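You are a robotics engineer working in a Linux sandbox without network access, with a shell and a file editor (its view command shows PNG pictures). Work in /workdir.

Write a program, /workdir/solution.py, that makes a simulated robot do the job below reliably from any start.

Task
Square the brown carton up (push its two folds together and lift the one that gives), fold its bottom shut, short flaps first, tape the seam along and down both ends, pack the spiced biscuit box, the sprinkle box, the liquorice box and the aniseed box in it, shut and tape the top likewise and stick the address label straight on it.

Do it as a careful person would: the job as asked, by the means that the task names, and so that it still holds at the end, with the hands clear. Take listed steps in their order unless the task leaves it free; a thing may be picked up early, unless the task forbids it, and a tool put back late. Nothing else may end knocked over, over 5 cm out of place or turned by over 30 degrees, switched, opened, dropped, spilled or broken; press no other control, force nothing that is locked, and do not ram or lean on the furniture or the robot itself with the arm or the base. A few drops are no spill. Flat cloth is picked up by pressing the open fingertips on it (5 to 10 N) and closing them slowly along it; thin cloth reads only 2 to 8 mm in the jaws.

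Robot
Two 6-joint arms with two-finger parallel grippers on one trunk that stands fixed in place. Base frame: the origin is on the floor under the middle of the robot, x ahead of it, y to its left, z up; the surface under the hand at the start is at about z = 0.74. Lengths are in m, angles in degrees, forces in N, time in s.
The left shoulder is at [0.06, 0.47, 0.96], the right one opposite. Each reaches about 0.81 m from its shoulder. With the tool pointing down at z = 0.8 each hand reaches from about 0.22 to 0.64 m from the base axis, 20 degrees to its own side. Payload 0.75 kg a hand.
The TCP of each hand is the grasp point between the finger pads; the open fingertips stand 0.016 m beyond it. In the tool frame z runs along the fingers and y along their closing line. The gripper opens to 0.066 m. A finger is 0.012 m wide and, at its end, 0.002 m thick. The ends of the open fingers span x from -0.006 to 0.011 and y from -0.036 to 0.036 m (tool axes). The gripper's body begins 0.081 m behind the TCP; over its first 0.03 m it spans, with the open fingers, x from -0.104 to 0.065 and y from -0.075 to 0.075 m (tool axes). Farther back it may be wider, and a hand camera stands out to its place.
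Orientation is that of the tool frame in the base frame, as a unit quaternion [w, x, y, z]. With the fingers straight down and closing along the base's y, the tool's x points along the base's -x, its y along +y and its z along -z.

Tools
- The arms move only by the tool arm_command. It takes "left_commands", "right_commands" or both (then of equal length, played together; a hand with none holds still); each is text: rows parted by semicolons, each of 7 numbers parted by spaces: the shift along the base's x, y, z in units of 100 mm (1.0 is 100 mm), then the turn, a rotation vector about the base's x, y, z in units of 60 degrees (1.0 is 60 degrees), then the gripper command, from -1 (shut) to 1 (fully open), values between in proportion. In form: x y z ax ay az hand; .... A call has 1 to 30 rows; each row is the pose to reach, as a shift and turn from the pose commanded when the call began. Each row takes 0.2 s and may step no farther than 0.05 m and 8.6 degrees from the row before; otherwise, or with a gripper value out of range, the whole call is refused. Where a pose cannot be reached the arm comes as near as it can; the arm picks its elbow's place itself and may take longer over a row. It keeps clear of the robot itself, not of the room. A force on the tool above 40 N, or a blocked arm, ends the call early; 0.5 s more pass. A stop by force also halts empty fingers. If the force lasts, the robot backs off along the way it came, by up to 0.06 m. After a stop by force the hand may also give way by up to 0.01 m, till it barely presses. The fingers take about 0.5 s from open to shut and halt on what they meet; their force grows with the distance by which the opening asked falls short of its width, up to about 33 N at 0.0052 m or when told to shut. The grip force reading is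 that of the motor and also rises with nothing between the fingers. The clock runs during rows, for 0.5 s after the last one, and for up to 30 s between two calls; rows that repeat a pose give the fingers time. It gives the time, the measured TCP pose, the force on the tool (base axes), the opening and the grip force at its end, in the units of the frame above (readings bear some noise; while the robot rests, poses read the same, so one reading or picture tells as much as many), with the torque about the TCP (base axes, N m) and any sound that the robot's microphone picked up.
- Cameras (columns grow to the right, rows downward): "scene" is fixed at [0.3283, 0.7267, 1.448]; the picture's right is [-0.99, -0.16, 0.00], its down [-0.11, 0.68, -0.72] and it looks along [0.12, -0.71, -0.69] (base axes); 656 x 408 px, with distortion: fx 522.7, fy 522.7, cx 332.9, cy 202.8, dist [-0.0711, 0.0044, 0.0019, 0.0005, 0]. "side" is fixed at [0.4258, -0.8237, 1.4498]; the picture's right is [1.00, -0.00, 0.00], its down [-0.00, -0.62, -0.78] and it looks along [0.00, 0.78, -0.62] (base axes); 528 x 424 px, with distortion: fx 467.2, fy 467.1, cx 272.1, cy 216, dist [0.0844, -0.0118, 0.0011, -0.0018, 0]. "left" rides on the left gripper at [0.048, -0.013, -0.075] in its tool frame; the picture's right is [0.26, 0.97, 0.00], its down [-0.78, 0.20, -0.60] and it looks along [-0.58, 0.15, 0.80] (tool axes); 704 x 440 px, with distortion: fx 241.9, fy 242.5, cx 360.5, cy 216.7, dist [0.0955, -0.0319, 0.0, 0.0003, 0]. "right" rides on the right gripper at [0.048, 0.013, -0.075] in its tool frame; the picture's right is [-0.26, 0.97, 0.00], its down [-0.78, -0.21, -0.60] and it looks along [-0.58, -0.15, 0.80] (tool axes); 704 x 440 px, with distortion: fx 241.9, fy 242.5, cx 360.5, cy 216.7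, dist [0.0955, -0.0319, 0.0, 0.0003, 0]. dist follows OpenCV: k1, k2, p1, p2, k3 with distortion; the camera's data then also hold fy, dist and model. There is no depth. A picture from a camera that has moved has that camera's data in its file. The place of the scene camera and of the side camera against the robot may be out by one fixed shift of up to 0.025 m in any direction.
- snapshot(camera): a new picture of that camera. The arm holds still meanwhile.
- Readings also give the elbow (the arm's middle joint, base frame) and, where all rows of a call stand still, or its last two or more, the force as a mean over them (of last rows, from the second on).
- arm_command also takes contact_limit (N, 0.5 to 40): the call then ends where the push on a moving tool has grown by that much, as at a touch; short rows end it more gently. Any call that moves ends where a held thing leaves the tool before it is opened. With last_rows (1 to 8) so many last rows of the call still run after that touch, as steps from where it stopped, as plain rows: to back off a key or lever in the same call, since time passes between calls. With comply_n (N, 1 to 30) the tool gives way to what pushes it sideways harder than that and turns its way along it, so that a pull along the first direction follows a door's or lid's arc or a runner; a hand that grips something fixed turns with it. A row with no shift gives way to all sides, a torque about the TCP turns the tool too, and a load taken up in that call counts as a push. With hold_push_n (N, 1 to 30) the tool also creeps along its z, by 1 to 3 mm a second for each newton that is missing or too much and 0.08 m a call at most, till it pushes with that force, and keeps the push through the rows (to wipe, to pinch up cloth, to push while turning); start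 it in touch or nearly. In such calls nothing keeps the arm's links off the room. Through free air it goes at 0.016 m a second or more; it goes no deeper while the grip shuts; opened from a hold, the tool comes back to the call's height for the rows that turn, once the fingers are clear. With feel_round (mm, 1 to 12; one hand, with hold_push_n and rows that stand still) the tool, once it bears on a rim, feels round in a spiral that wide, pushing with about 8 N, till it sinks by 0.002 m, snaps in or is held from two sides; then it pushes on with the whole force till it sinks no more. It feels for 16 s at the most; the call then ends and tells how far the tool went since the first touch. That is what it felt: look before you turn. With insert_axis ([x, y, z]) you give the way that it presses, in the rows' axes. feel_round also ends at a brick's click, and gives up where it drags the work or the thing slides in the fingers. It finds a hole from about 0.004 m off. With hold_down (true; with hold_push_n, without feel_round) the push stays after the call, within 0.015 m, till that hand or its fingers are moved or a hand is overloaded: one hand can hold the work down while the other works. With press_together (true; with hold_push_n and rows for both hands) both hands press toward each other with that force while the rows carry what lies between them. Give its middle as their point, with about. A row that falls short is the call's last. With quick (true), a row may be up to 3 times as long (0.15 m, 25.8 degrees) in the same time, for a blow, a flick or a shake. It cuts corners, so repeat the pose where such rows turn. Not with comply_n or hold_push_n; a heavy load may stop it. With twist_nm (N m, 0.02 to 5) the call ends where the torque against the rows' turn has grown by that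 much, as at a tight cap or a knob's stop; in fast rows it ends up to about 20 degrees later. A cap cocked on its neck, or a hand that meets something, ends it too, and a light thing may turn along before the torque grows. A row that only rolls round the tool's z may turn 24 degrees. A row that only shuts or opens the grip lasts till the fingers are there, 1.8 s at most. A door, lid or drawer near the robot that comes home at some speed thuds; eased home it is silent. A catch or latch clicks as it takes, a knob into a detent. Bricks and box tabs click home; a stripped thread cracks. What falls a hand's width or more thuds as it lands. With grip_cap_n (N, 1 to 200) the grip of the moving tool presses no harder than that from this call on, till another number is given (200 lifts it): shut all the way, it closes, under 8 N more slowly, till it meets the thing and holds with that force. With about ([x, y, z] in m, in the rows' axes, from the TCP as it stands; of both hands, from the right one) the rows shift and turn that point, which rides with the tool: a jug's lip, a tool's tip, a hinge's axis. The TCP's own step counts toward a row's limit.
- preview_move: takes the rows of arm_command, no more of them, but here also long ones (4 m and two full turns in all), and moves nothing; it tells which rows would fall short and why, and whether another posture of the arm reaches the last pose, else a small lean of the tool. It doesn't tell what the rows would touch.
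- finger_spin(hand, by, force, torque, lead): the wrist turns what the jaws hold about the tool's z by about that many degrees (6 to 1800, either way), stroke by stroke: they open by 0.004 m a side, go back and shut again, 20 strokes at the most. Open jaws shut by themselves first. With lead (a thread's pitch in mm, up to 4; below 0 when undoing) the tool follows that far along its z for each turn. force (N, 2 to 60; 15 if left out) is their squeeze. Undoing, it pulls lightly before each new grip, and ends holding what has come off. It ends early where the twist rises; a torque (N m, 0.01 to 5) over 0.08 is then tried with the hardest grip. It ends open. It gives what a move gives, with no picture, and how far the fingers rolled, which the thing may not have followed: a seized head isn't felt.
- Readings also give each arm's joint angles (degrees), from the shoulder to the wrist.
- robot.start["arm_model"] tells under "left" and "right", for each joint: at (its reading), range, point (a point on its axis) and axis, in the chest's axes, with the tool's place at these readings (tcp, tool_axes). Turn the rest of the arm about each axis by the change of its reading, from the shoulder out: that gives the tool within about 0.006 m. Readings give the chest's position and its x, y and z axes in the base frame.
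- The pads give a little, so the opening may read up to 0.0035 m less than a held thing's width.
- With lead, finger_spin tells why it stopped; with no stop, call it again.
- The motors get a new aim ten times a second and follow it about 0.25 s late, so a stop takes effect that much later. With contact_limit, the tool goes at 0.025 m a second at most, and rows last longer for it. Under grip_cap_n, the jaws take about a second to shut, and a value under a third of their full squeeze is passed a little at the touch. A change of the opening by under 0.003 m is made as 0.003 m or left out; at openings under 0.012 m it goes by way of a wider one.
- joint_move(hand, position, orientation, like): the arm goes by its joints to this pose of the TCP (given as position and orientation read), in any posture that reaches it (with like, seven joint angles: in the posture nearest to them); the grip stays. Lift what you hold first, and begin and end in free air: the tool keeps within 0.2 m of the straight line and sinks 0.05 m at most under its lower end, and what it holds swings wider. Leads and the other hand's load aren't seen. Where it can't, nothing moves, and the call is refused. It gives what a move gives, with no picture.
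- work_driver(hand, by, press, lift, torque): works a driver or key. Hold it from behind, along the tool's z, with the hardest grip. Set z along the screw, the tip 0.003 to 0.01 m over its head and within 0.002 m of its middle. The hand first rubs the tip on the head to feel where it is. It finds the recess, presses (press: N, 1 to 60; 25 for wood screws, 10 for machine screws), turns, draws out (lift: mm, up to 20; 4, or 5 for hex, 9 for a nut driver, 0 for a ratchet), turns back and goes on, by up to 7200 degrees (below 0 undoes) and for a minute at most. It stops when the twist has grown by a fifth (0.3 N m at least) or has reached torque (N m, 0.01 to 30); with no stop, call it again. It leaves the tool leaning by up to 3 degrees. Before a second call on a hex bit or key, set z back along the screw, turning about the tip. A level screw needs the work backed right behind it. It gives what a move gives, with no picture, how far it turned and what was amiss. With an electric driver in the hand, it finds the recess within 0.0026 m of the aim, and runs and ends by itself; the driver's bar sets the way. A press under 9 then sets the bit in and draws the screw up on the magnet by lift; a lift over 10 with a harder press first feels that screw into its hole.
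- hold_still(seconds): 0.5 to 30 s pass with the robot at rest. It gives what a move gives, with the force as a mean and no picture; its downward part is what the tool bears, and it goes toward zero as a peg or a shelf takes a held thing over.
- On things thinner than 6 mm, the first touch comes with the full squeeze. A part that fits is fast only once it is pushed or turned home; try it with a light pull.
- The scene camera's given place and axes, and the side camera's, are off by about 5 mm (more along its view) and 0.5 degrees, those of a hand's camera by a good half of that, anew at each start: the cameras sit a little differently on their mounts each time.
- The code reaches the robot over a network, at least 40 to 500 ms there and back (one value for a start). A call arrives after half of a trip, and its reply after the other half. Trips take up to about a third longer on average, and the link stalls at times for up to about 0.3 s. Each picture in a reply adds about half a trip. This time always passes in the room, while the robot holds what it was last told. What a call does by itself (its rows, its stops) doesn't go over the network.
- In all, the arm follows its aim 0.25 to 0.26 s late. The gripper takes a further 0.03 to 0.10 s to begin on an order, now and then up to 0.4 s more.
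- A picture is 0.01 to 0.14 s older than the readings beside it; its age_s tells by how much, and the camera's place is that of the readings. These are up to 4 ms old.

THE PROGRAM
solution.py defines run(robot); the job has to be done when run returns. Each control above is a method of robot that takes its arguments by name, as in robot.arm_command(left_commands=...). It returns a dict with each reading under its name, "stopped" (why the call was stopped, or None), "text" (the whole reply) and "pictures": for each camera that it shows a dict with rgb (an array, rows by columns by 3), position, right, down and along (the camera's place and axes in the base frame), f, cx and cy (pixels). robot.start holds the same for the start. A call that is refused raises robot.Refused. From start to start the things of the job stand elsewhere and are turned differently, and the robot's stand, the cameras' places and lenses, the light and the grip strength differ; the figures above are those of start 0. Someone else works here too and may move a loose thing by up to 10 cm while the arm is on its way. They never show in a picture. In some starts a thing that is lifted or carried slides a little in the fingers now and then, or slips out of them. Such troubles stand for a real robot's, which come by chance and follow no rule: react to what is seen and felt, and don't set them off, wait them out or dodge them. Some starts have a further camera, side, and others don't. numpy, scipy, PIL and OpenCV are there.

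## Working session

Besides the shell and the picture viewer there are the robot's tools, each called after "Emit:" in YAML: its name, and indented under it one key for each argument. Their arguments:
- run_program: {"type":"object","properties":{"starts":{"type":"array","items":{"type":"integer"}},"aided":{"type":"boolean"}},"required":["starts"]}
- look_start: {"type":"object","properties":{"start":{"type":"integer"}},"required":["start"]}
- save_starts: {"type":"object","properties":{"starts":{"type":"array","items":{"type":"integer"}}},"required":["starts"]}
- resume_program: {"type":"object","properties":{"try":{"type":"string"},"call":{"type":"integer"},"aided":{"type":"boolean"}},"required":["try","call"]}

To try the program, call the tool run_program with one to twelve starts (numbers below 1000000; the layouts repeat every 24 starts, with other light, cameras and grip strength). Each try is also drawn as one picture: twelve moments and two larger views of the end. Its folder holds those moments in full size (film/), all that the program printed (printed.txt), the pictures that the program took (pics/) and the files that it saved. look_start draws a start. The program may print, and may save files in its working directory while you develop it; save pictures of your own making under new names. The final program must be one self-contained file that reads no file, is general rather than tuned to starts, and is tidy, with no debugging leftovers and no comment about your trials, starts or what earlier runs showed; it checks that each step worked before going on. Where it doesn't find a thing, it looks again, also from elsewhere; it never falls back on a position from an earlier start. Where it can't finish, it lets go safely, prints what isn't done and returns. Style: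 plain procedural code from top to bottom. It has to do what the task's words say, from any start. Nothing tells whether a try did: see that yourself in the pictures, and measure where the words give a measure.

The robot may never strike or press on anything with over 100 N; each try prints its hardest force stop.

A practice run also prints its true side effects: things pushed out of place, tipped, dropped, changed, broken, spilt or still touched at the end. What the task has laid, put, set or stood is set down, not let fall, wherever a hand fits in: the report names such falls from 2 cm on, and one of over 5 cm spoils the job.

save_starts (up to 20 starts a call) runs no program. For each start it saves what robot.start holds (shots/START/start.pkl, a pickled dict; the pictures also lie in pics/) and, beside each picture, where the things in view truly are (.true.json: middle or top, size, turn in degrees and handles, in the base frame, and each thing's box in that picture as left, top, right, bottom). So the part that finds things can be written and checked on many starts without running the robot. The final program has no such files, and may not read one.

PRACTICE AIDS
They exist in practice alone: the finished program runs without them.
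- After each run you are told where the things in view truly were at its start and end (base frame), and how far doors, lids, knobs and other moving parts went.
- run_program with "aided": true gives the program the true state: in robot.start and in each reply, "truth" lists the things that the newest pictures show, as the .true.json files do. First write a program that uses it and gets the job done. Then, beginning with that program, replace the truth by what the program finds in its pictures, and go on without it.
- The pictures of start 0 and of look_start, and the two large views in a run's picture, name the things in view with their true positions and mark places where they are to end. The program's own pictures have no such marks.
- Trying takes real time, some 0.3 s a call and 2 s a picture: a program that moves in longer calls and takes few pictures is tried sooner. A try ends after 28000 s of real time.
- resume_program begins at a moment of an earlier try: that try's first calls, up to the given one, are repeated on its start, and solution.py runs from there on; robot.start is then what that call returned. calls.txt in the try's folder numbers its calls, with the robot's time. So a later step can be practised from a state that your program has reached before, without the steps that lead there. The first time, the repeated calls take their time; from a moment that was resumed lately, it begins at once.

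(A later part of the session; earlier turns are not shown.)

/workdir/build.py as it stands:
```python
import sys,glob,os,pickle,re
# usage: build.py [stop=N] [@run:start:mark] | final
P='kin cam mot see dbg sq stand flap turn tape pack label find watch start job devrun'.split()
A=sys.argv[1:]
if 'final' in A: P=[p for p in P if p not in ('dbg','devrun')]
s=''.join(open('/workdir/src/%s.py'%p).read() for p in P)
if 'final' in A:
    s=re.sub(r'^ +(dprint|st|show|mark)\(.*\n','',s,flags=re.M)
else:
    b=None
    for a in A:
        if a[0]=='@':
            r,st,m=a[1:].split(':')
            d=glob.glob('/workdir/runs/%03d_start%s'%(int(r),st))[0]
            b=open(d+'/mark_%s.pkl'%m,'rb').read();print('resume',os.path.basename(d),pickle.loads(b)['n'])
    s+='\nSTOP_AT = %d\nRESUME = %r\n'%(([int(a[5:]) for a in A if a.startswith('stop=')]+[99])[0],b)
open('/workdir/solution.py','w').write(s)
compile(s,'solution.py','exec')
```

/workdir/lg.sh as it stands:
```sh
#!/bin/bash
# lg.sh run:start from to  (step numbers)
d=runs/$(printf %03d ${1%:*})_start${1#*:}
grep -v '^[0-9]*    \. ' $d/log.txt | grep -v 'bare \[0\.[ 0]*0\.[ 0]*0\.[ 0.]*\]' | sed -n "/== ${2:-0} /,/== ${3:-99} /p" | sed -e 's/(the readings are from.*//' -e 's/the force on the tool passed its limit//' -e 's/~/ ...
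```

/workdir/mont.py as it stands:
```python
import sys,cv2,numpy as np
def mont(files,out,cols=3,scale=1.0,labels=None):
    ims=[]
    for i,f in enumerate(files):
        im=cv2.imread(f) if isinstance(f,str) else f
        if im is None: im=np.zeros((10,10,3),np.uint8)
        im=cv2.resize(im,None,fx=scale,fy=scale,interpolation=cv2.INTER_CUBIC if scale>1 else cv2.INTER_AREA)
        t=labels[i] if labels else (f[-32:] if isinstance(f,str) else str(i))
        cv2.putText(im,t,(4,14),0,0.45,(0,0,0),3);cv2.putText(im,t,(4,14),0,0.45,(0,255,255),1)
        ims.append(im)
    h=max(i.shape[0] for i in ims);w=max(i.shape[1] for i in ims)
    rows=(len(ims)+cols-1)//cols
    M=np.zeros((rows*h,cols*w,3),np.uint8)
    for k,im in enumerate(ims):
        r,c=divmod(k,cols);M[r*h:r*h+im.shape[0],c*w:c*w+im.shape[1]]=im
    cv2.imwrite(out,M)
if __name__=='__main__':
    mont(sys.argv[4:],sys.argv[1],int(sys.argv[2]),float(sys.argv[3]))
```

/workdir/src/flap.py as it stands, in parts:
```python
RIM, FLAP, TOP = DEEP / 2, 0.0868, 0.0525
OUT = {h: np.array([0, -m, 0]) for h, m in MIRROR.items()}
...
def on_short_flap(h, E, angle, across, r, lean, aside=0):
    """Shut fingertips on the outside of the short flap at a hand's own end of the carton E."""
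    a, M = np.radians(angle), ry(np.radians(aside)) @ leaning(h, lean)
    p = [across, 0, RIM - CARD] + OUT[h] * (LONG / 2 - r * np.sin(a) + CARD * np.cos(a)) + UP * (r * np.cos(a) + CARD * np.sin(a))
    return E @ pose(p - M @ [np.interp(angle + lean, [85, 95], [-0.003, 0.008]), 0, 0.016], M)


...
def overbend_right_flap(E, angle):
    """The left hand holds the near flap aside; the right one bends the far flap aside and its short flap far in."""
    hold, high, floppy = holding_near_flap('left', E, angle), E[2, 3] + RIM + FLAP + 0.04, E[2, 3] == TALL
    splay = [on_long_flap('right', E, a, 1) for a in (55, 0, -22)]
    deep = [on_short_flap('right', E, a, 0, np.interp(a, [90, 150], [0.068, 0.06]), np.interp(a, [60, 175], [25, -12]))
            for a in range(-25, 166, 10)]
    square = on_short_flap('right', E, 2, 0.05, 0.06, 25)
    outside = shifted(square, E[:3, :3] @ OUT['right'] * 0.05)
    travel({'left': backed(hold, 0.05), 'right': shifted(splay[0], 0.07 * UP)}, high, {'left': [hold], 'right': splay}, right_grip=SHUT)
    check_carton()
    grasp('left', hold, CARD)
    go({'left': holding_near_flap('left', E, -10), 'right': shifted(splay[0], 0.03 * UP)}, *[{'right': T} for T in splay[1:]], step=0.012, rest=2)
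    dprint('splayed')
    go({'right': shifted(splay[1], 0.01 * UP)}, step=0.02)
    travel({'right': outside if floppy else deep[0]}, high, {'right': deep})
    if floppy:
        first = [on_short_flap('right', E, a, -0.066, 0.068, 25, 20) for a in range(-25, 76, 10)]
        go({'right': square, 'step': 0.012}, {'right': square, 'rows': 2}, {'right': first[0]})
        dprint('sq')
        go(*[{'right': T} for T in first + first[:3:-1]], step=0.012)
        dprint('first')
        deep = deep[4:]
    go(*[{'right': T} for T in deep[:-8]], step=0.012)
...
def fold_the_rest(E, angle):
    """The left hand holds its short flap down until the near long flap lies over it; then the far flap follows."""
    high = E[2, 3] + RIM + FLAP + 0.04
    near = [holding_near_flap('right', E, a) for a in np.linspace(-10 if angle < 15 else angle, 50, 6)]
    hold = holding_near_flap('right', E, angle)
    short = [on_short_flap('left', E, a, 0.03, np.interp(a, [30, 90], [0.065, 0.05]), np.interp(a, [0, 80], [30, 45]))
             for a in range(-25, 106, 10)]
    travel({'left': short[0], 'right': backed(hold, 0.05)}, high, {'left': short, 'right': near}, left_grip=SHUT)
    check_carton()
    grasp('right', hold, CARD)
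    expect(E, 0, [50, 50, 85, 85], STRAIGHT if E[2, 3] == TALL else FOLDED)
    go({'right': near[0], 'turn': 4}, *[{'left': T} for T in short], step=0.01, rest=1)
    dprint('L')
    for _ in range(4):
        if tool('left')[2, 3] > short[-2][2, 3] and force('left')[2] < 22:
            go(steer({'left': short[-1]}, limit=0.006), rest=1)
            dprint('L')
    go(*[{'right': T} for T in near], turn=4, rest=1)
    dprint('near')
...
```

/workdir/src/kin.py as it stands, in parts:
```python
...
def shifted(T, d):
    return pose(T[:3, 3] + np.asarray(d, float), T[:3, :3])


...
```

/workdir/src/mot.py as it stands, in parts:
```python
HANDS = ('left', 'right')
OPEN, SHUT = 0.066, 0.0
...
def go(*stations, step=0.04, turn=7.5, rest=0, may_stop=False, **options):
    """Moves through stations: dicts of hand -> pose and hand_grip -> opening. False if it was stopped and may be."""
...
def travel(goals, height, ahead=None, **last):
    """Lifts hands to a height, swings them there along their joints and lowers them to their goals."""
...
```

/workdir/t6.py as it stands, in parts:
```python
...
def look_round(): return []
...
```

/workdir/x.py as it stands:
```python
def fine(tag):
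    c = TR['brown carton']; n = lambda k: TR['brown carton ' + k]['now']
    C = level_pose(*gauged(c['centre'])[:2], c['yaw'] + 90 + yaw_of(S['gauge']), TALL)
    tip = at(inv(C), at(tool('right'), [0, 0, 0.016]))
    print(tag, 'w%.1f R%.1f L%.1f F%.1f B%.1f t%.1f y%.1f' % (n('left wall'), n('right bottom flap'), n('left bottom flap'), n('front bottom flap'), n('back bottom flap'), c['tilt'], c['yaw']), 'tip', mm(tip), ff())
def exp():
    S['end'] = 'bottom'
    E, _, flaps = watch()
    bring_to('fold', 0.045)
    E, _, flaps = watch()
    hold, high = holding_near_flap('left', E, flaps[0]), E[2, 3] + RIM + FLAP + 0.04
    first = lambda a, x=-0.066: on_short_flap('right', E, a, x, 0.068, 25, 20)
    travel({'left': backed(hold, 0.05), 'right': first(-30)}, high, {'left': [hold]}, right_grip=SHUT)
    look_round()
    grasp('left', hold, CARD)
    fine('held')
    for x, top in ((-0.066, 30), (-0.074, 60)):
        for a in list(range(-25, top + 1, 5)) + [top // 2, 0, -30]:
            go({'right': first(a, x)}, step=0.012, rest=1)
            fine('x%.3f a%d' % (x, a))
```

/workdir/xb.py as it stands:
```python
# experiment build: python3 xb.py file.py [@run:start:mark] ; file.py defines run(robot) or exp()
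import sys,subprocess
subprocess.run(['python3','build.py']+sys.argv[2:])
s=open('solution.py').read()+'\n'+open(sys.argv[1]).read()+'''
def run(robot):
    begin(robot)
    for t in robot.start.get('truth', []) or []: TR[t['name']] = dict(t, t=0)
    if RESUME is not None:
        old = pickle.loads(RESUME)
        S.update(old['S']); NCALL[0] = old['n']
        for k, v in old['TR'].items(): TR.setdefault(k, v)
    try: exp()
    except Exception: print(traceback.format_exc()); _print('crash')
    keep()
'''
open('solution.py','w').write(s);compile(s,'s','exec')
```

```bash
cd /workdir; cat $(ls -d runs/106*)/log.txt | sed 's/  */ /g' | cut -c1-130
```

```text
153 watch q0.88 tall [346 -94] y18 a-11 [ -1 -1 8 -12] ERR -2 0 y1.1 | C[260 -103 876] y-73 t90 w79 L0 R-0 F-0 B-1 F[ 6 -4 3][ 5 -
162 grasp 2.3 | C[258 -104 876] y-73 t90 w79 L0 R-0 F-1 B-1 F[-2 4 0][0 0 1]
162 held w78.9 R-0.0 L0.0 F-1.2 B-1.0 t90.0 y-73.0 tip 24 -175 103 F[-2 4 0][0 0 1]
163 x-0.066 a-25 w78.9 R-0.0 L0.0 F-1.2 B-1.0 t90.0 y-73.0 tip 24 -170 105 F[ 0 3 -1][-5 -2 -2]
164 x-0.066 a-20 w78.9 R-0.0 L0.0 F-1.2 B-1.0 t90.0 y-73.0 tip 23 -165 107 F[ 0 5 -1][-3 -2 -2]
165 x-0.066 a-15 w78.9 R-0.0 L0.0 F-1.2 B-1.0 t90.0 y-73.0 tip 22 -160 108 F[-1 4 0][-3 -2 -2]
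166 x-0.066 a-10 w78.9 R-0.0 L0.0 F-1.2 B-1.0 t90.0 y-73.0 tip 23 -153 111 F[0 3 0][-2 -2 -2]
167 x-0.066 a-5 w78.9 R-0.0 L0.0 F-1.2 B-1.0 t90.0 y-73.0 tip 22 -147 111 F[-1 3 0][-3 -2 -2]
168 x-0.066 a0 w78.9 R-0.0 L0.0 F-1.2 B-1.0 t90.0 y-73.0 tip 22 -142 111 F[0 4 0][-3 -2 -2]
169 x-0.066 a5 w78.9 R-0.0 L0.0 F-1.2 B-1.0 t90.0 y-73.0 tip 23 -136 114 F[-2 3 0][-4 -2 -2]
170 x-0.066 a10 w78.9 R2.1 L0.0 F-1.2 B-1.0 t90.0 y-73.0 tip 23 -131 112 F[-1 3 -1][-5 -3 -2]
171 x-0.066 a15 w79.0 R5.3 L0.0 F-1.2 B-1.0 t90.0 y-73.0 tip 23 -127 112 F[-2 4 0][-4 -5 -1]
172 x-0.066 a20 w79.0 R8.7 L0.0 F-1.2 B-1.0 t90.0 y-73.0 tip 24 -123 110 F[-1 4 0][-3 -6 0]
173 x-0.066 a25 w79.0 R12.0 L0.0 F-1.2 B-1.0 t90.0 y-73.0 tip 25 -120 108 F[0 5 0][-4 -6 0]
174 x-0.066 a30 w79.0 R15.9 L0.0 F-1.2 B-1.0 t90.0 y-73.0 tip 26 -116 107 F[-1 5 0][-2 -7 2]
175 x-0.066 a15 w79.0 R6.9 L0.0 F-1.2 B-1.0 t90.0 y-73.0 tip 23 -125 111 F[-1 3 -1][ 2 1 -1]
176 x-0.066 a0 w79.0 R3.0 L0.0 F-1.2 B-1.0 t90.0 y-73.0 tip 22 -141 113 F[-1 3 0][5 4 1]
177 x-0.066 a-30 w79.0 R3.0 L0.0 F-1.2 B-1.0 t90.0 y-73.0 tip 22 -173 103 F[-1 3 -1][4 2 0]
178 x-0.074 a-25 w79.0 R3.0 L0.0 F-1.2 B-1.0 t90.0 y-73.0 tip 15 -169 105 F[-1 3 0][6 2 1]
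179 x-0.074 a-20 w79.0 R3.0 L0.0 F-1.2 B-1.0 t90.0 y-73.0 tip 14 -163 107 F[-1 2 0][ 0 1 -2]
180 x-0.074 a-15 w79.0 R3.0 L0.0 F-1.2 B-1.0 t90.0 y-73.0 tip 13 -157 109 F[0 1 0][ 0 -1 -3]
181 x-0.074 a-10 w79.0 R3.0 L0.0 F-1.2 B-1.0 t90.0 y-73.0 tip 14 -153 111 F[-1 2 0][ 0 -1 -2]
182 x-0.074 a-5 w79.0 R3.0 L0.0 F-1.2 B-1.0 t90.0 y-73.0 tip 14 -147 112 F[-1 2 0][-2 -1 -3]
183 x-0.074 a0 w79.0 R3.0 L0.0 F-1.2 B-1.0 t90.0 y-73.0 tip 15 -140 115 F[-1 3 0][-4 -2 -2]
184 x-0.074 a5 w79.0 R3.0 L0.0 F-1.2 B-1.0 t90.0 y-73.0 tip 14 -134 114 F[-1 1 0][-4 -3 -1]
185 x-0.074 a10 w79.0 R3.0 L0.0 F-1.2 B-1.0 t90.0 y-73.0 tip 14 -128 113 F[-1 1 0][-4 -3 -2]
186 x-0.074 a15 w79.0 R5.4 L0.0 F-1.2 B-1.0 t90.0 y-73.0 tip 15 -125 111 F[-1 2 0][-4 -5 0]
187 x-0.074 a20 w79.0 R9.1 L0.0 F-1.2 B-1.0 t90.0 y-73.0 tip 16 -120 110 F[-1 4 0][-3 -5 0]
188 x-0.074 a25 w79.0 R12.2 L0.0 F-1.2 B-1.0 t90.0 y-73.0 tip 16 -117 108 F[-1 3 1][-3 -5 0]
189 x-0.074 a30 w79.0 R15.9 L0.0 F-1.2 B-1.0 t90.0 y-73.0 tip 17 -114 106 F[0 4 1][-2 -8 0]
190 x-0.074 a35 w79.0 R20.8 L0.0 F-1.3 B-1.9 t90.0 y-73.0 tip 17 -108 104 F[-2 4 1][-1 -6 2]
191 x-0.074 a40 w79.0 R25.4 L0.0 F-1.3 B-2.9 t90.0 y-72.0 tip 16 -105 101 F[-1 3 1][ 0 -6 3]
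192 x-0.074 a45 w80.1 R31.8 L0.0 F-1.3 B-3.7 t90.0 y-72.0 tip 16 -98 98 F[-1 4 1][ 2 -4 5]
193 x-0.074 a50 w82.8 R37.7 L0.0 F-1.3 B-3.7 t90.0 y-72.0 tip 16 -93 94 F[-1 2 0][ 2 -3 5]
194 x-0.074 a55 w83.0 R43.5 L0.0 F-1.3 B-3.8 t90.0 y-72.0 tip 16 -88 91 F[-1 2 2][ 2 -4 6]
195 x-0.074 a60 w83.4 R49.0 L0.0 F-1.3 B-4.5 t90.0 y-72.0 tip 17 -84 86 F[-1 2 0][ 1 -4 7]
196 x-0.074 a30 w87.0 R22.4 L0.0 F-1.3 B-3.6 t90.0 y-72.0 tip 12 -105 104 F[0 2 1][ 0 0 -3]
197 x-0.074 a0 w87.0 R22.4 L0.0 F-1.3 B-3.6 t90.0 y-72.0 tip 12 -139 112 F[0 2 1][4 2 0]
198 x-0.074 a-30 w87.0 R22.4 L0.0 F-1.3 B-3.6 t90.0 y-72.0 tip 12 -173 101 F[-1 1 1][5 1 0]
```

```bash
cd /workdir; python3 - <<'EOF'
s=open('x.py').read()
s=s[:s.index("    for x, top in")]+'''    square = on_short_flap('right', E, 2, 0.05, 0.06, 25)
    outside = shifted(square, E[:3, :3] @ OUT['right'] * 0.05)
    go({'right': outside}, {'right': square, 'step': 0.012}, {'right': square, 'rows': 2}); fine('sq')
    go({'right': first(-25)}); fine('away')
    for a in list(range(-5, 76, 10)) + [45, 15, -30]:
        go({'right': first(a)}, step=0.012, rest=1)
        fine('a%d' % a)
        if a == 55: look_round()
'''
open('x.py','w').write(s)
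EOF
python3 xb.py x.py @105:0:7
```

```text
resume 105_start0 148
```

Emit:
resume_program:
  try: "105_start0"
  call: 148
  aided: true

```text
start 0: the program ran to its end; ended at 271 s after 32 calls; force stops 0; side effects: parcel front bottom is still touched; picture: runs/107_start0/film.png
truly, at the start (base frame, m): brown carton middle [0.339, -0.108, 0.742], turned -88.0 degrees; spiced biscuit box middle [0.395, 0.128, 0.76], turned 179.0 degrees; brown carton inside top [0.294, -0.109, 0.828], turned -88.0 degrees; sprinkle box middle [0.26, 0.277, 0.76], turned -170.0 degrees; liquorice box middle [0.46, 0.296, 0.755], turned -80.0 degrees; aniseed box middle [0.536, 0.037, 0.756], turned 128.0 degrees; address label middle [0.635, -0.374, 0.815], turned -123.0 degrees; brown carton back wall middle [0.343, -0.278, 0.752], turned to 178.0 degrees (shut 90.0, open 0.0); brown carton back top flap middle [0.437, -0.276, 0.752], turned to 0.0 degrees (shut 90.0, open 0.0); brown carton front top flap middle [0.432, -0.106, 0.742], turned to 0.0 degrees (shut 90.0, open 0.0); brown carton left wall middle [0.338, -0.073, 0.749], turned to 2.0 degrees (shut 90.0, open 0.0); brown carton right wall middle [0.344, -0.313, 0.745], turned to 2.0 degrees (shut 90.0, open 0.0); brown carton left top flap middle [0.428, -0.071, 0.749], turned to 0.0 degrees (shut 90.0, open 0.0); brown carton right top flap middle [0.434, -0.311, 0.745], turned to -0.0 degrees (shut 90.0, open 0.0); brown carton back bottom flap middle [0.249, -0.28, 0.752], turned to 0.0 degrees (shut 90.0, open 0.0); brown carton front bottom flap middle [0.245, -0.111, 0.742], turned to 0.0 degrees (shut 90.0, open 0.0)
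truly, at the end (base frame, m): brown carton middle [0.25, -0.107, 0.876], turned -74.0 degrees; spiced biscuit box middle [0.414, 0.398, 0.76], turned 19.0 degrees; sprinkle box middle [0.26, 0.277, 0.76], turned -170.0 degrees; liquorice box middle [0.46, 0.296, 0.755], turned -80.0 degrees; aniseed box middle [0.559, 0.328, 0.756], turned 104.0 degrees; address label middle [0.635, -0.374, 0.815], turned -123.0 degrees; brown carton front bottom flap middle [0.249, -0.107, 0.97], turned to -0.5 degrees (shut 90.0, open 0.0); brown carton right bottom flap middle [0.364, -0.189, 0.966], turned to 1.5 degrees (shut 90.0, open 0.0); brown carton left bottom flap middle [0.295, 0.044, 0.966], turned to 0.0 degrees (shut 90.0, open 0.0); brown carton right wall middle [0.364, -0.19, 0.876], turned to 96.3 degrees (shut 90.0, open 0.0); brown carton left wall middle [0.295, 0.044, 0.876], turned to 96.3 degrees (shut 90.0, open 0.0); brown carton back bottom flap middle [0.411, -0.04, 0.97], turned to -1.0 degrees (shut 90.0, open 0.0); brown carton back wall middle [0.41, -0.04, 0.876], turned to 83.7 degrees (shut 90.0, open 0.0); brown carton right top flap middle [0.365, -0.191, 0.787], turned to -1.2 degrees (shut 90.0, open 0.0); brown carton front top flap middle [0.25, -0.107, 0.783], turned to 0.2 degrees (shut 90.0, open 0.0); brown carton left top flap middle [0.295, 0.044, 0.787], turned to 0.0 degrees (shut 90.0, open 0.0)
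truly, parts that move: brown carton back wall turns from 90 (shut) to 0 (open) degrees: 178 at the start, 45 to 178 on the way, 83.7 at the end; brown carton back top flap turns from 90 (shut) to 0 (open) degrees: 0 at the start, 0 to 0 on the way, 0 at the end; brown carton front top flap turns from 90 (shut) to 0 (open) degrees: 0 at the start, 0 to 4 on the way, 0.2 at the end; brown carton left wall turns from 90 (shut) to 0 (open) degrees: 2 at the start, 2 to 135 on the way, 96.3 at the end; brown carton right wall turns from 90 (shut) to 0 (open) degrees: 2 at the start, 2 to 135 on the way, 96.3 at the end; brown carton left top flap turns from 90 (shut) to 0 (open) degrees: 0 at the start, 0 to 0 on the way, 0 at the end; brown carton right top flap turns from 90 (shut) to 0 (open) degrees: -0 at the start, -1.2 to -0 on the way, -1.2 at the end; brown carton back bottom flap turns from 90 (shut) to 0 (open) degrees: 0 at the start, -1 to 0 on the way, -1 at the end
```

```bash
cd /workdir; cat $(ls -d runs/107*)/log.txt | sed 's/  */ /g' | cut -c1-130 | tail -16
```

```text
162 grasp 2.3 | C[257 -105 876] y-72 t90 w79 L0 R-0 F-1 B-1 F[-1 3 3][0 0 1]
162 held w79.0 R-0.0 L0.0 F-0.6 B-1.0 t90.0 y-72.0 tip 22 -174 103 F[-1 3 3][0 0 1]
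163 sq w84.6 R0.2 L0.0 F-0.6 B-1.0 t90.0 y-72.0 tip 138 -140 105 F[0 3 2][-5 -3 -3]
164 away w84.6 R0.2 L0.0 F-0.6 B-1.0 t90.0 y-72.0 tip 23 -169 104 F[1 2 2][4 2 1]
165 a-5 w84.6 R0.2 L0.0 F-0.6 B-1.0 t90.0 y-72.0 tip 20 -147 109 F[0 2 2][ 0 0 -1]
166 a5 w84.6 R0.2 L0.0 F-0.6 B-1.0 t90.0 y-72.0 tip 20 -135 113 F[1 2 2][-4 -2 -1]
167 a15 w84.6 R4.2 L0.0 F-0.6 B-1.0 t90.0 y-72.0 tip 20 -126 111 F[0 4 2][-5 -4 -2]
168 a25 w84.8 R11.0 L0.0 F-0.6 B-1.0 t90.0 y-72.0 tip 22 -118 108 F[0 4 3][-4 -6 -1]
169 a35 w99.9 R13.7 L0.0 F-0.6 B-1.0 t90.0 y-72.0 tip 24 -110 102 F[-1 4 4][-1 -7 0]
170 a45 w106.7 R13.1 L0.0 F-1.9 B-1.0 t90.0 y-72.0 tip 31 -108 96 F[-3 4 5][ 2 -7 2]
171 a55 w112.1 R13.4 L0.0 F-3.3 B-1.0 t90.0 y-73.0 tip 38 -102 87 F[-3 4 3][ 6 -6 4]
176 a65 w118.8 R13.7 L0.0 F-5.0 B-1.0 t90.0 y-74.0 tip 45 -95 77 F[-4 5 4][ 4 -10 2]
177 a75 w135.0 R4.0 L0.0 F-1.4 B-1.0 t90.0 y-74.0 tip 48 -79 70 F[-4 6 4][ 2 -7 1]
178 a45 w128.1 R3.4 L0.0 F-0.5 B-1.0 t90.0 y-75.0 tip 42 -94 95 F[-3 3 1][ 1 -1 -4]
179 a15 w96.3 R1.5 L0.0 F-0.5 B-1.0 t90.0 y-74.0 tip 34 -123 110 F[0 2 2][ 0 0 -3]
180 a-30 w96.3 R1.5 L0.0 F-0.5 B-1.0 t90.0 y-74.0 tip 34 -173 102 F[-1 2 2][6 3 1]
```

```bash
cd /workdir; for s in 1 18 2; do echo "--- 103:$s"; ./lg.sh 103:$s 14 15 | cut -c1-150 | head -12; done; python3 - <<'EOF'
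s=open('x.py').read()
s=s[:s.index("    hold, high")]+'''    high = E[2, 3] + RIM + FLAP + 0.04
    push = lambda a: {h: on_short_flap(h, E, a, 0, np.interp(a, [30, 90], [0.068, 0.058]), np.interp(a, [0, 80], [30, 45])) for h in HANDS}
    travel(push(-30), high, {h: [push(a)[h] for a in (0, 50, 95)] for h in HANDS}, left_grip=SHUT, right_grip=SHUT)
    fine('start')
    for a in list(range(-5, 106, 10)) + [75, 45, 15]:
        go(push(a), step=0.012, rest=1)
        fine('a%d' % a)
        if a == 105: look_round()
'''
open('x.py','w').write(s)
EOF
python3 xb.py x.py @105:0:7
```

```text
--- 103:1
457 == 14 fold the top shut t=702
462 watch q0.87 squat [381 30] y1 a2 [0 1 -3 0] ERR 2 2 y0.2 | C[472 31 792] y-90 t90 w89 L-0 R0 F1 B1 F[8 0 2][1 0 0]
467 bare [0. 0. 0.01 0. ] | C[472 31 792] y-90 t90 w89 L-0 R0 F1 B1 F[1 -1 3][1 1 3]
469 grasp 2.4 | C[472 31 792] y-90 t90 w89 L-0 R0 F1 B-0 F[-2 3 2][0 1 1]
470 R90 | C[472 31 792] y-89 t90 w89 L-0 R78 F1 B0 F[-2 5 2][-3 -8 2]
471 Rmax | C[468 24 792] y-91 t90 w89 L-0 R172 F1 B-0 F[-2 -2 0][3 11 -2]
473 Rrest | C[468 24 792] y-91 t90 w89 L-1 R93 F1 B-0 F[3 -3 -2][5 5 -1]
478 watch q0.86 squat [378 25] y-1 a2 [-1 1 -3 85] ERR 3 2 y0.0 | C[468 24 792] y-91 t90 w89 L-1 R93 F1 B-0 F[-6 1 -2][6 3 1]
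483 bare [0. 0. 0.01 0. ] | C[468 24 792] y-91 t90 w89 L-1 R93 F1 B-0 F[1 0 2][-1 0 1]
487 grasp 2.4 | C[468 24 792] y-91 t90 w89 L-1 R93 F1 B0 F[0 1 2][1 0 4]
488 L | C[469 23 792] y-91 t90 w89 L95 R93 F1 B-0 F[1 -1 6][1 1 2]
489 near | C[469 23 792] y-91 t90 w89 L97 R93 F1 B48 F[1 0 6][-7 -4 2]
--- 103:18
489 == 14 fold the top shut t=872
494 watch q0.87 squat [403 33] y-1 a4 [1 1 3 3] ERR 1 3 y-0.2 | C[486 32 792] y-91 t90 w88 L0 R0 F1 B-0 F[7 -1 1][2 2 0]
499 bare [0. 0. 0. 0.01] | C[486 32 792] y-91 t90 w88 L0 R0 F1 B-0 F[0 0 3][1 0 2]
503 grasp 2.5 | C[486 32 792] y-91 t90 w88 L-4 R0 F1 B1 F[0 0 7][0 0 1]
504 R90 | C[487 33 792] y-91 t90 w88 L-4 R73 F1 B1 F[0 0 6][-5 -12 6]
505 Rmax | C[487 32 792] y-91 t90 w88 L-4 R172 F1 B1 F[1 -2 5][5 12 -2]
507 Rrest | C[487 32 792] y-91 t90 w88 L-2 R94 F1 B1 F[4 -2 -1][5 5 -2]
512 watch q0.87 squat [404 33] y-1 a3 [3 2 2 85] ERR -0 2 y-0.1 | C[487 32 792] y-91 t90 w88 L-2 R94 F1 B1 F[-6 0 -1][5 2 1]
517 bare [0. 0. 0. 0.01] | C[487 32 792] y-91 t90 w88 L-2 R94 F1 B1 F[1 1 3][1 0 1]
520 grasp 2.5 | C[487 32 792] y-91 t90 w88 L-2 R94 F1 B2 F[0 0 1][-3 -3 1]
521 MOVED since 520 spiced biscuit [0.441, 0.073, 0.767] [0.47, 0.04, 0.767] 89.0 78.0
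521 MOVED since 520 sprinkle box [0.356, 0.075, 0.767] [0.387, 0.059, 0.767] 90.0 79.0
--- 103:2
470 == 14 fold the top shut t=877
475 watch q0.89 squat [375 30] y1 a2 [-2 -11 0 1] ERR 2 2 y-0.4 | C[458 36 792] y-89 t90 w88 L1 R1 F-11 B-2 F[5 -1 2][2 1 -1]
480 bare [0. 0. 0.01 0. ] | C[458 36 792] y-89 t90 w88 L1 R1 F-11 B-2 F[1 0 2][2 1 2]
484 grasp 2.5 | C[456 36 792] y-89 t90 w88 L-2 R1 F-12 B-1 F[1 0 4][0 1 2]
485 R90 | C[456 36 792] y-89 t90 w88 L-2 R80 F-12 B-1 F[2 -1 5][-4 -8 4]
486 Rmax | C[454 33 792] y-90 t90 w88 L-2 R172 F-12 B-2 F[1 -1 3][5 13 0]
488 Rrest | C[454 33 792] y-90 t90 w88 L-1 R94 F-12 B-2 F[2 -2 0][5 6 -1]
493 watch q0.90 squat [372 29] y-0 a2 [-2 -11 0 85] ERR 2 2 y-0.3 | C[454 33 792] y-90 t90 w88 L-1 R94 F-12 B-2 F[-5 0 -1][6 2 1]
498 bare [0. 0. 0.01 0. ] | C[454 33 792] y-90 t90 w88 L-1 R94 F-12 B-2 F[1 0 3][0 1 2]
502 grasp 2.5 | C[454 33 792] y-90 t90 w88 L-1 R94 F-12 B-1 F[-1 1 1][0 -1 4]
503 MOVED since 502 spiced biscuit [0.414, 0.076, 0.767] [0.421, 0.07, 0.767] 89.0 87.0
503 MOVED since 502 liquorice box [0.412, 0.068, 0.802] [0.419, 0.062, 0.802] -93.0 -95.0
resume 105_start0 148
```

Emit:
resume_program:
  try: "105_start0"
  call: 148
  aided: true

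```text
start 0: the program ran to its end; ended at 262 s after 25 calls; force stops 0; side effects: parcel front bottom is still touched; parcel right bottom is still touched; parcel does not stay where it was left; picture: runs/108_start0/film.png
truly, at the start (base frame, m): brown carton middle [0.339, -0.108, 0.742], turned -88.0 degrees; spiced biscuit box middle [0.395, 0.128, 0.76], turned 179.0 degrees; brown carton inside top [0.294, -0.109, 0.828], turned -88.0 degrees; sprinkle box middle [0.26, 0.277, 0.76], turned -170.0 degrees; liquorice box middle [0.46, 0.296, 0.755], turned -80.0 degrees; aniseed box middle [0.536, 0.037, 0.756], turned 128.0 degrees; address label middle [0.635, -0.374, 0.815], turned -123.0 degrees; brown carton back wall middle [0.343, -0.278, 0.752], turned to 178.0 degrees (shut 90.0, open 0.0); brown carton back top flap middle [0.437, -0.276, 0.752], turned to 0.0 degrees (shut 90.0, open 0.0); brown carton front top flap middle [0.432, -0.106, 0.742], turned to 0.0 degrees (shut 90.0, open 0.0); brown carton left wall middle [0.338, -0.073, 0.749], turned to 2.0 degrees (shut 90.0, open 0.0); brown carton right wall middle [0.344, -0.313, 0.745], turned to 2.0 degrees (shut 90.0, open 0.0); brown carton left top flap middle [0.428, -0.071, 0.749], turned to 0.0 degrees (shut 90.0, open 0.0); brown carton right top flap middle [0.434, -0.311, 0.745], turned to -0.0 degrees (shut 90.0, open 0.0); brown carton back bottom flap middle [0.249, -0.28, 0.752], turned to 0.0 degrees (shut 90.0, open 0.0); brown carton front bottom flap middle [0.245, -0.111, 0.742], turned to 0.0 degrees (shut 90.0, open 0.0)
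truly, at the end (base frame, m): brown carton middle [0.278, -0.13, 0.894], turned -39.0 degrees; spiced biscuit box middle [0.414, 0.398, 0.76], turned 19.0 degrees; brown carton inside top [0.336, -0.058, 0.925], turned -39.0 degrees; sprinkle box middle [0.26, 0.277, 0.76], turned -170.0 degrees; liquorice box middle [0.46, 0.296, 0.755], turned -80.0 degrees; aniseed box middle [0.559, 0.328, 0.756], turned 104.0 degrees; address label middle [0.635, -0.374, 0.815], turned -123.0 degrees; brown carton left bottom flap middle [0.278, -0.032, 0.972], turned to 1.4 degrees (shut 90.0, open 0.0); brown carton right bottom flap middle [0.464, -0.186, 0.976], turned to 1.5 degrees (shut 90.0, open 0.0); brown carton front bottom flap middle [0.285, -0.118, 0.987], turned to -1.4 degrees (shut 90.0, open 0.0); brown carton back bottom flap middle [0.458, -0.097, 0.969], turned to -3.5 degrees (shut 90.0, open 0.0); brown carton right wall middle [0.456, -0.198, 0.887], turned to 44.9 degrees (shut 90.0, open 0.0); brown carton left wall middle [0.27, -0.042, 0.883], turned to 44.9 degrees (shut 90.0, open 0.0); brown carton back wall middle [0.448, -0.111, 0.877], turned to 135.1 degrees (shut 90.0, open 0.0); brown carton right top flap middle [0.449, -0.21, 0.798], turned to -0.0 degrees (shut 90.0, open 0.0); brown carton left top flap middle [0.262, -0.054, 0.794], turned to 0.0 degrees (shut 90.0, open 0.0)
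truly, parts that move: brown carton back wall turns from 90 (shut) to 0 (open) degrees: 178 at the start, 101.1 to 178 on the way, 135.1 at the end; brown carton back top flap turns from 90 (shut) to 0 (open) degrees: 0 at the start, 0 to 1.4 on the way, 1.4 at the end; brown carton front top flap turns from 90 (shut) to 0 (open) degrees: 0 at the start, -2.8 to 0 on the way, -0.8 at the end; brown carton left wall turns from 90 (shut) to 0 (open) degrees: 2 at the start, 2 to 78.9 on the way, 44.9 at the end; brown carton right wall turns from 90 (shut) to 0 (open) degrees: 2 at the start, 2 to 78.9 on the way, 44.9 at the end; brown carton left top flap turns from 90 (shut) to 0 (open) degrees: 0 at the start, 0 to 0 on the way, 0 at the end; brown carton right top flap turns from 90 (shut) to 0 (open) degrees: -0 at the start, -0 to -0 on the way, -0 at the end; brown carton back bottom flap turns from 90 (shut) to 0 (open) degrees: 0 at the start, -4.5 to 0 on the way, -3.5 at the end
```

```bash
cd /workdir; cat $(ls -d runs/108*)/log.txt | sed 's/  */ /g' | cut -c1-130 | tail -18
```

```text
153 watch q0.90 tall [346 -95] y18 a-11 [ -1 -1 -2 -12] ERR -2 -0 y1.1 | C[260 -103 876] y-73 t90 w79 L0 R-0 F-0 B-1 F[ 6 -4 3][ 5
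154 start w78.9 R-0.0 L0.0 F-0.2 B-1.0 t90.0 y-73.0 tip 89 -174 104 F[ 2 -1 2][ 2 -1 2]
155 a-5 w78.9 R-0.0 L0.0 F-0.2 B-1.0 t90.0 y-73.0 tip 88 -147 112 F[-3 6 -2][-2 -1 -3]
156 a5 w78.9 R3.9 L3.9 F-0.2 B-1.0 t90.0 y-72.0 tip 85 -140 113 F[-2 7 -2][-4 -2 0]
157 a15 w65.3 R5.3 L5.7 F-0.4 B-1.0 t90.0 y-55.0 tip 46 -142 112 F[-3 6 -1][ 1 -1 2]
158 a25 w52.9 R4.7 L4.9 F-1.1 B-1.2 t90.0 y-46.0 tip 28 -143 109 F[-4 6 -1][1 0 2]
159 a35 w43.9 R4.4 L4.3 F-1.5 B-1.5 t90.0 y-40.0 tip 9 -134 103 F[-1 1 2][0 0 3]
160 a45 w37.1 R3.8 L3.6 F-1.5 B-1.6 t90.0 y-36.0 tip -1 -125 95 F[1 0 3][ 1 -1 2]
161 a55 w29.9 R3.5 L3.2 F-1.5 B-1.8 t90.0 y-33.0 tip -2 -118 94 F[-2 7 -1][ 4 -2 4]
162 a65 w25.6 R3.4 L3.0 F-1.7 B-2.0 t90.0 y-33.0 tip -1 -118 90 F[ 0 -1 2][ 4 -2 6]
163 a75 w24.2 R4.4 L2.8 F-2.2 B-3.1 t90.0 y-33.0 tip -0 -118 78 F[ 0 -1 2][ 3 -2 8]
164 a85 w23.3 R5.0 L2.5 F-2.4 B-3.7 t90.0 y-33.0 tip -0 -117 72 F[1 0 2][ 4 -3 9]
165 a95 w22.5 R5.7 L2.0 F-2.8 B-4.5 t90.0 y-33.0 tip -0 -118 64 F[0 0 3][ 3 -1 9]
166 a105 w22.1 R1.5 L1.5 F-1.4 B-3.5 t90.0 y-33.0 tip -4 -119 51 F[0 0 2][ 3 -2 10]
171 a75 w23.0 R1.5 L1.4 F-1.4 B-3.5 t92.0 y-36.0 tip -1 -118 69 F[ 1 1 -4][ 2 -2 -3]
172 a45 w35.0 R1.5 L1.4 F-1.4 B-3.5 t97.0 y-37.0 tip 7 -116 91 F[ 0 0 -3][ 0 0 -3]
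173 a15 w44.9 R1.5 L1.4 F-1.4 B-3.5 t99.0 y-39.0 tip 12 -118 109 F[-1 0 -4][ 0 0 -3]
```

```bash
cd /workdir; cat src/watch.py; sed -n '/^def carton_shape/,$p' src/see.py; ./lg.sh 103:18 14 15 | cut -c1-150 | sed -n 13,24p
```

```text
TALL, SQUAT = TABLE + RIM + FLAP, TABLE + TOP
STRAIGHT, FOLDED = [0, 0, 0, 0], [90, 90, 90, 90]
STATIONS = {'flat': (0.37, 0.05, 0), 'open': (0.35, -0.095, 0), 'fold': (0.35, -0.1, 16), 'tape top': (0.385, -0.1, 48),
            'label': (0.38, -0.06, 20), 'turn': (0.38, -0.02, 0), 'pack': (0.37, 0.03, 0), 'pack aside': (0.355, 0.08, 8)}


def station(name, level=TABLE):
    return level_pose(*S['stations'][name], level)


def carton_shape(level):
    """The carton's faces as a function of its numbers: lying if the level is the table's, else upright."""
    return lying_faces if level == TABLE else lambda p: standing_faces(p, level)


def expect(place, angle, upper, lower):
    """Notes a state that the carton may be in at the next look."""
    S['maybe'].insert(0, (place[2, 3], np.array([*place[:2, 3], yaw_of(place), angle, *upper, *lower], float)))


def headroom():
    return max(0.9, *[carton_shape(level)(p)[..., 2].max() + 0.04 for level, p in S['maybe']])


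def watch():
    """Looks at the carton from both sides. Gives its place, the angle of its walls and those of its upper flaps."""
    if S.get('watched') != S['read']['time']:
        S['views'] = []
        for ahead, rise in ((0.08, 0.1), (0.0, 0.2)):
            middle = carton_shape(S['maybe'][0][0])(S['maybe'][0][1]).mean((0, 1))
            travel({h: sighting(h, [middle[0] + ahead, middle[1] - 0.34 * m, max(headroom(), 0.96) + rise], middle, 20)
                    for h, m in MIRROR.items()}, headroom(), **{h + '_grip': OPEN for h in HANDS if h not in S['carried']})
            S['views'] += look_round()
            quality, state = carton_state(S['views'])
            if quality > 0.75:
                break
        if quality < 0.6:
            raise RuntimeError('the carton cannot be made out')
        S['maybe'], S['watched'] = [state], S['read']['time']
    level, p = S['maybe'][0]
    return level_pose(*p[:3], level), p[3], p[4:8]


def carton_state(views):
    best = (0.0, None)
    for level, guess in S['maybe']:
        doubt = [0.02, 0.02, 10, 8, *[12] * 4, *[{TABLE: 12, TALL: 3, SQUAT: 0.1}[level]] * 4]
        p, quality = fit_carton(views, carton_shape(level), guess, doubt)
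        if quality > best[0] + 0.02:
            best = quality, (level, p)
    return best


def check_place(what, faces):
    """Makes sure that no camera sees the bare table where a thing's faces are thought to be, unless a new look has confirmed them."""
    weights = np.array([np.outer([u, 1 - u], [v, 1 - v]).ravel()[[0, 1, 3, 2]] for u, v, _ in lattice((0, 1), (0, 1), (0, 0), 7)[::7]])
    points = (weights @ faces).reshape(-1, 1, 3) + 0.013 * np.vstack([np.eye(3), -np.eye(3)])
    bare = [(sample(table_colour(v) * v['clear'], project(v, points)) > 0.5).all(1).mean() for v in look_round()]
    dprint('bare %s' % np.round(bare, 3))
    if max(bare) > 0.04 and np.abs(faces - S.pop('doubted', 0)).max() > 0.008:
        S['doubted'] = faces
        raise RuntimeError('the %s is not where it was' % what)


def check_carton():
    level, p = S['maybe'][-1]
    check_place('carton', carton_shape(level)(p)[::3])


def overlook(spot):
    """The pose from which the nearer hand looks down on a spot."""
    h = 'left' if spot[1] > 0 else 'right'
    out = (spot[:3] - SHOULDER[h]) * [1, 1, 0]
    place = SHOULDER[h] + unit(out) * np.clip(np.linalg.norm(out) - 0.1, 0.3, 0.45)
    return h, sighting(h, [*place[:2], max(1.05, headroom() + 0.08)], spot, 20)


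def search(what, find, near):
    """Looks for a thing from over where it was last seen, then from other places as well."""
    views, side = [], 1 if near[1] > 0 else -1
    for x, y in (near[:2], (0.55, 0.2 * side), (0.35, 0.4 * side), (0.5, -0.2 * side)):
        h, T = overlook(np.array([x, y, TABLE]))
        travel({h: T}, headroom(), **{h + '_grip': OPEN})
        views = [v for v in views if v['camera'] in HANDS] + look_round()
        *found, quality = find(views)
        dprint('search %s %.2f' % (what, quality))
        if quality > 0.68:
            return found
    raise RuntimeError('the %s is not to be seen' % what)


def withdraw():
    """Lets go of what isn't carried and backs out along the fingers, puts back what is carried and takes the hands to rest."""
    for h in HANDS:
        if h in S['carried'] and not S['carried'][h][0]():
            del S['carried'][h]
        if h not in S['carried']:
            go({h: tool(h), h + '_grip': min(opening(h) + 0.015, OPEN), 'rows': 3}, may_stop=True, grip_cap_n=200)
            go({h: within_reach(h, backed(S['aim'][h], 0.04))}, step=0.015, may_stop=True)
    travel({h: REST[h] for h in HANDS if h not in S['carried']}, headroom())
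    for _, put_back in list(S['carried'].values()):
        put_back()
    travel(REST, headroom())
    return True
521 MOVED since 520 liquorice box [0.444, 0.074, 0.802] [0.474, 0.04, 0.802] 89.0 78.0
521 MOVED since 520 aniseed box [0.359, 0.07, 0.803] [0.39, 0.053, 0.803] -91.0 -102.0
521 L | C[508 -9 792] y-102 t90 w88 L2 R94 F1 B4 F[1 14 8][-3 -10 5]
522 near | C[507 -11 792] y-102 t90 w88 L2 R94 F-7 B49 F[3 12 7][-14 -20 7]
523 MOVED since 522 aniseed box [0.389, 0.05, 0.803] [0.393, 0.057, 0.803] -102.0 -103.0
525 STOP stopped in row 26 (left hand): at 42 N 
529 MOVED since 528 spiced biscuit [0.473, 0.046, 0.767] [0.484, 0.044, 0.767] 79.0 88.0
529 MOVED since 528 sprinkle box [0.389, 0.063, 0.767] [0.399, 0.048, 0.767] 80.0 88.0
529 MOVED since 528 liquorice box [0.476, 0.047, 0.802] [0.488, 0.045, 0.802] 79.0 88.0
529 MOVED since 528 aniseed box [0.392, 0.057, 0.803] [0.403, 0.042, 0.803] -101.0 -92.0
530 MOVED since 389 blue tape gun [0.353, -0.476, 0.767] [0.294, -0.537, 0.767] 122.0 112.0
535 watch q0.83 squat [446 3] y-1 a4 [6 -2 3 85] ERR -0 1 y0.3 | C[529 2 792] y-92 t90 w88 L1 R93 F-2 B26 F[-5 0 -2][-6 -1 -2]
```

```bash
cd /workdir; sed -n '1,400p' src/see.py | sed -n '/^def standing_faces/,$p' | head -150; cat lv.py | head -60
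```

```text
PARTS='kin cam mot see sq stand flap turn tape pack label find watch start'.split()
import sys,glob,json,pickle,os
exec(''.join(open('/workdir/src/%s.py'%p).read() for p in PARTS))
from dev import gam,draw
from mont import mont
np.set_printoptions(precision=3,suppress=True,linewidth=200)
def dprint(*a): print(*a)
def rundir(run,start=None): return [x for x in sorted(glob.glob('/workdir/runs/%03d_*'%run)) if start is None or x.endswith('start%d'%start)][0]
def views(run,start=None,lo=0,hi=1e9):
    d=rundir(run,start);A=pickle.load(open(d+'/views.pkl','rb'))
    fs=sorted(glob.glob(d+'/pics/*.png'),key=lambda f:int(os.path.basename(f).split('_')[0]))[-len(A):]
    V=[]
    for v,f in zip(A,fs):
        assert f.endswith(v['camera']+'.png')
        if lo<=v['n']<=hi:
            for k in ('colours','clear'): v.pop(k,0)
            v['rgb']=np.ascontiguousarray(cv2.imread(f)[:,:,::-1]);V.append(v)
    return V
def state(run,start,k):
    S.update(pickle.load(open(rundir(run,start)+'/mark_%s.pkl'%k,'rb'))['S'])
def save(ims,cols=3,sc=1,names=None): mont([gam(np.ascontiguousarray(i[:,:,::-1]),0.75) for i in ims],'v/a.png',cols,sc,names or ['']*len(ims))
def gl(TR):
    g=TR['blue tape gun'];c=np.array(g['centre']);d=c-np.array(g['handles'][0])
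    return level_pose(c[0],c[1],np.degrees(np.arctan2(d[1],d[0])-np.arctan2(0.0175,0.0935)),0.769)
def dif(A,B,m=360):
    D=inv(B)@A;return '%3.0f %3.0f %5.1f'%(*(D[:2,3]*1000),(np.degrees(np.arctan2(D[1,0],D[0,0]))+m/2)%m-m/2)
def dots(v,P,col=(255,0,255),im=None,r=1):
    im=v['rgb'].copy() if im is None else im
    for p in project(v,np.reshape(P,(-1,3))):
        if np.isfinite(p).all(): cv2.circle(im,(int(round(p[0])),int(round(p[1]))),r,col,-1)
    return im
def over(v,faces,col=(255,0,255),im=None):
    colours(v);sm=rim_samples(faces);k,_=on_silhouette(v,sm)
    return dots(v,sm[k,0],col,im)
def mm(v): return ' '.join('%.0f' % x for x in np.array(v) * 1000)
```

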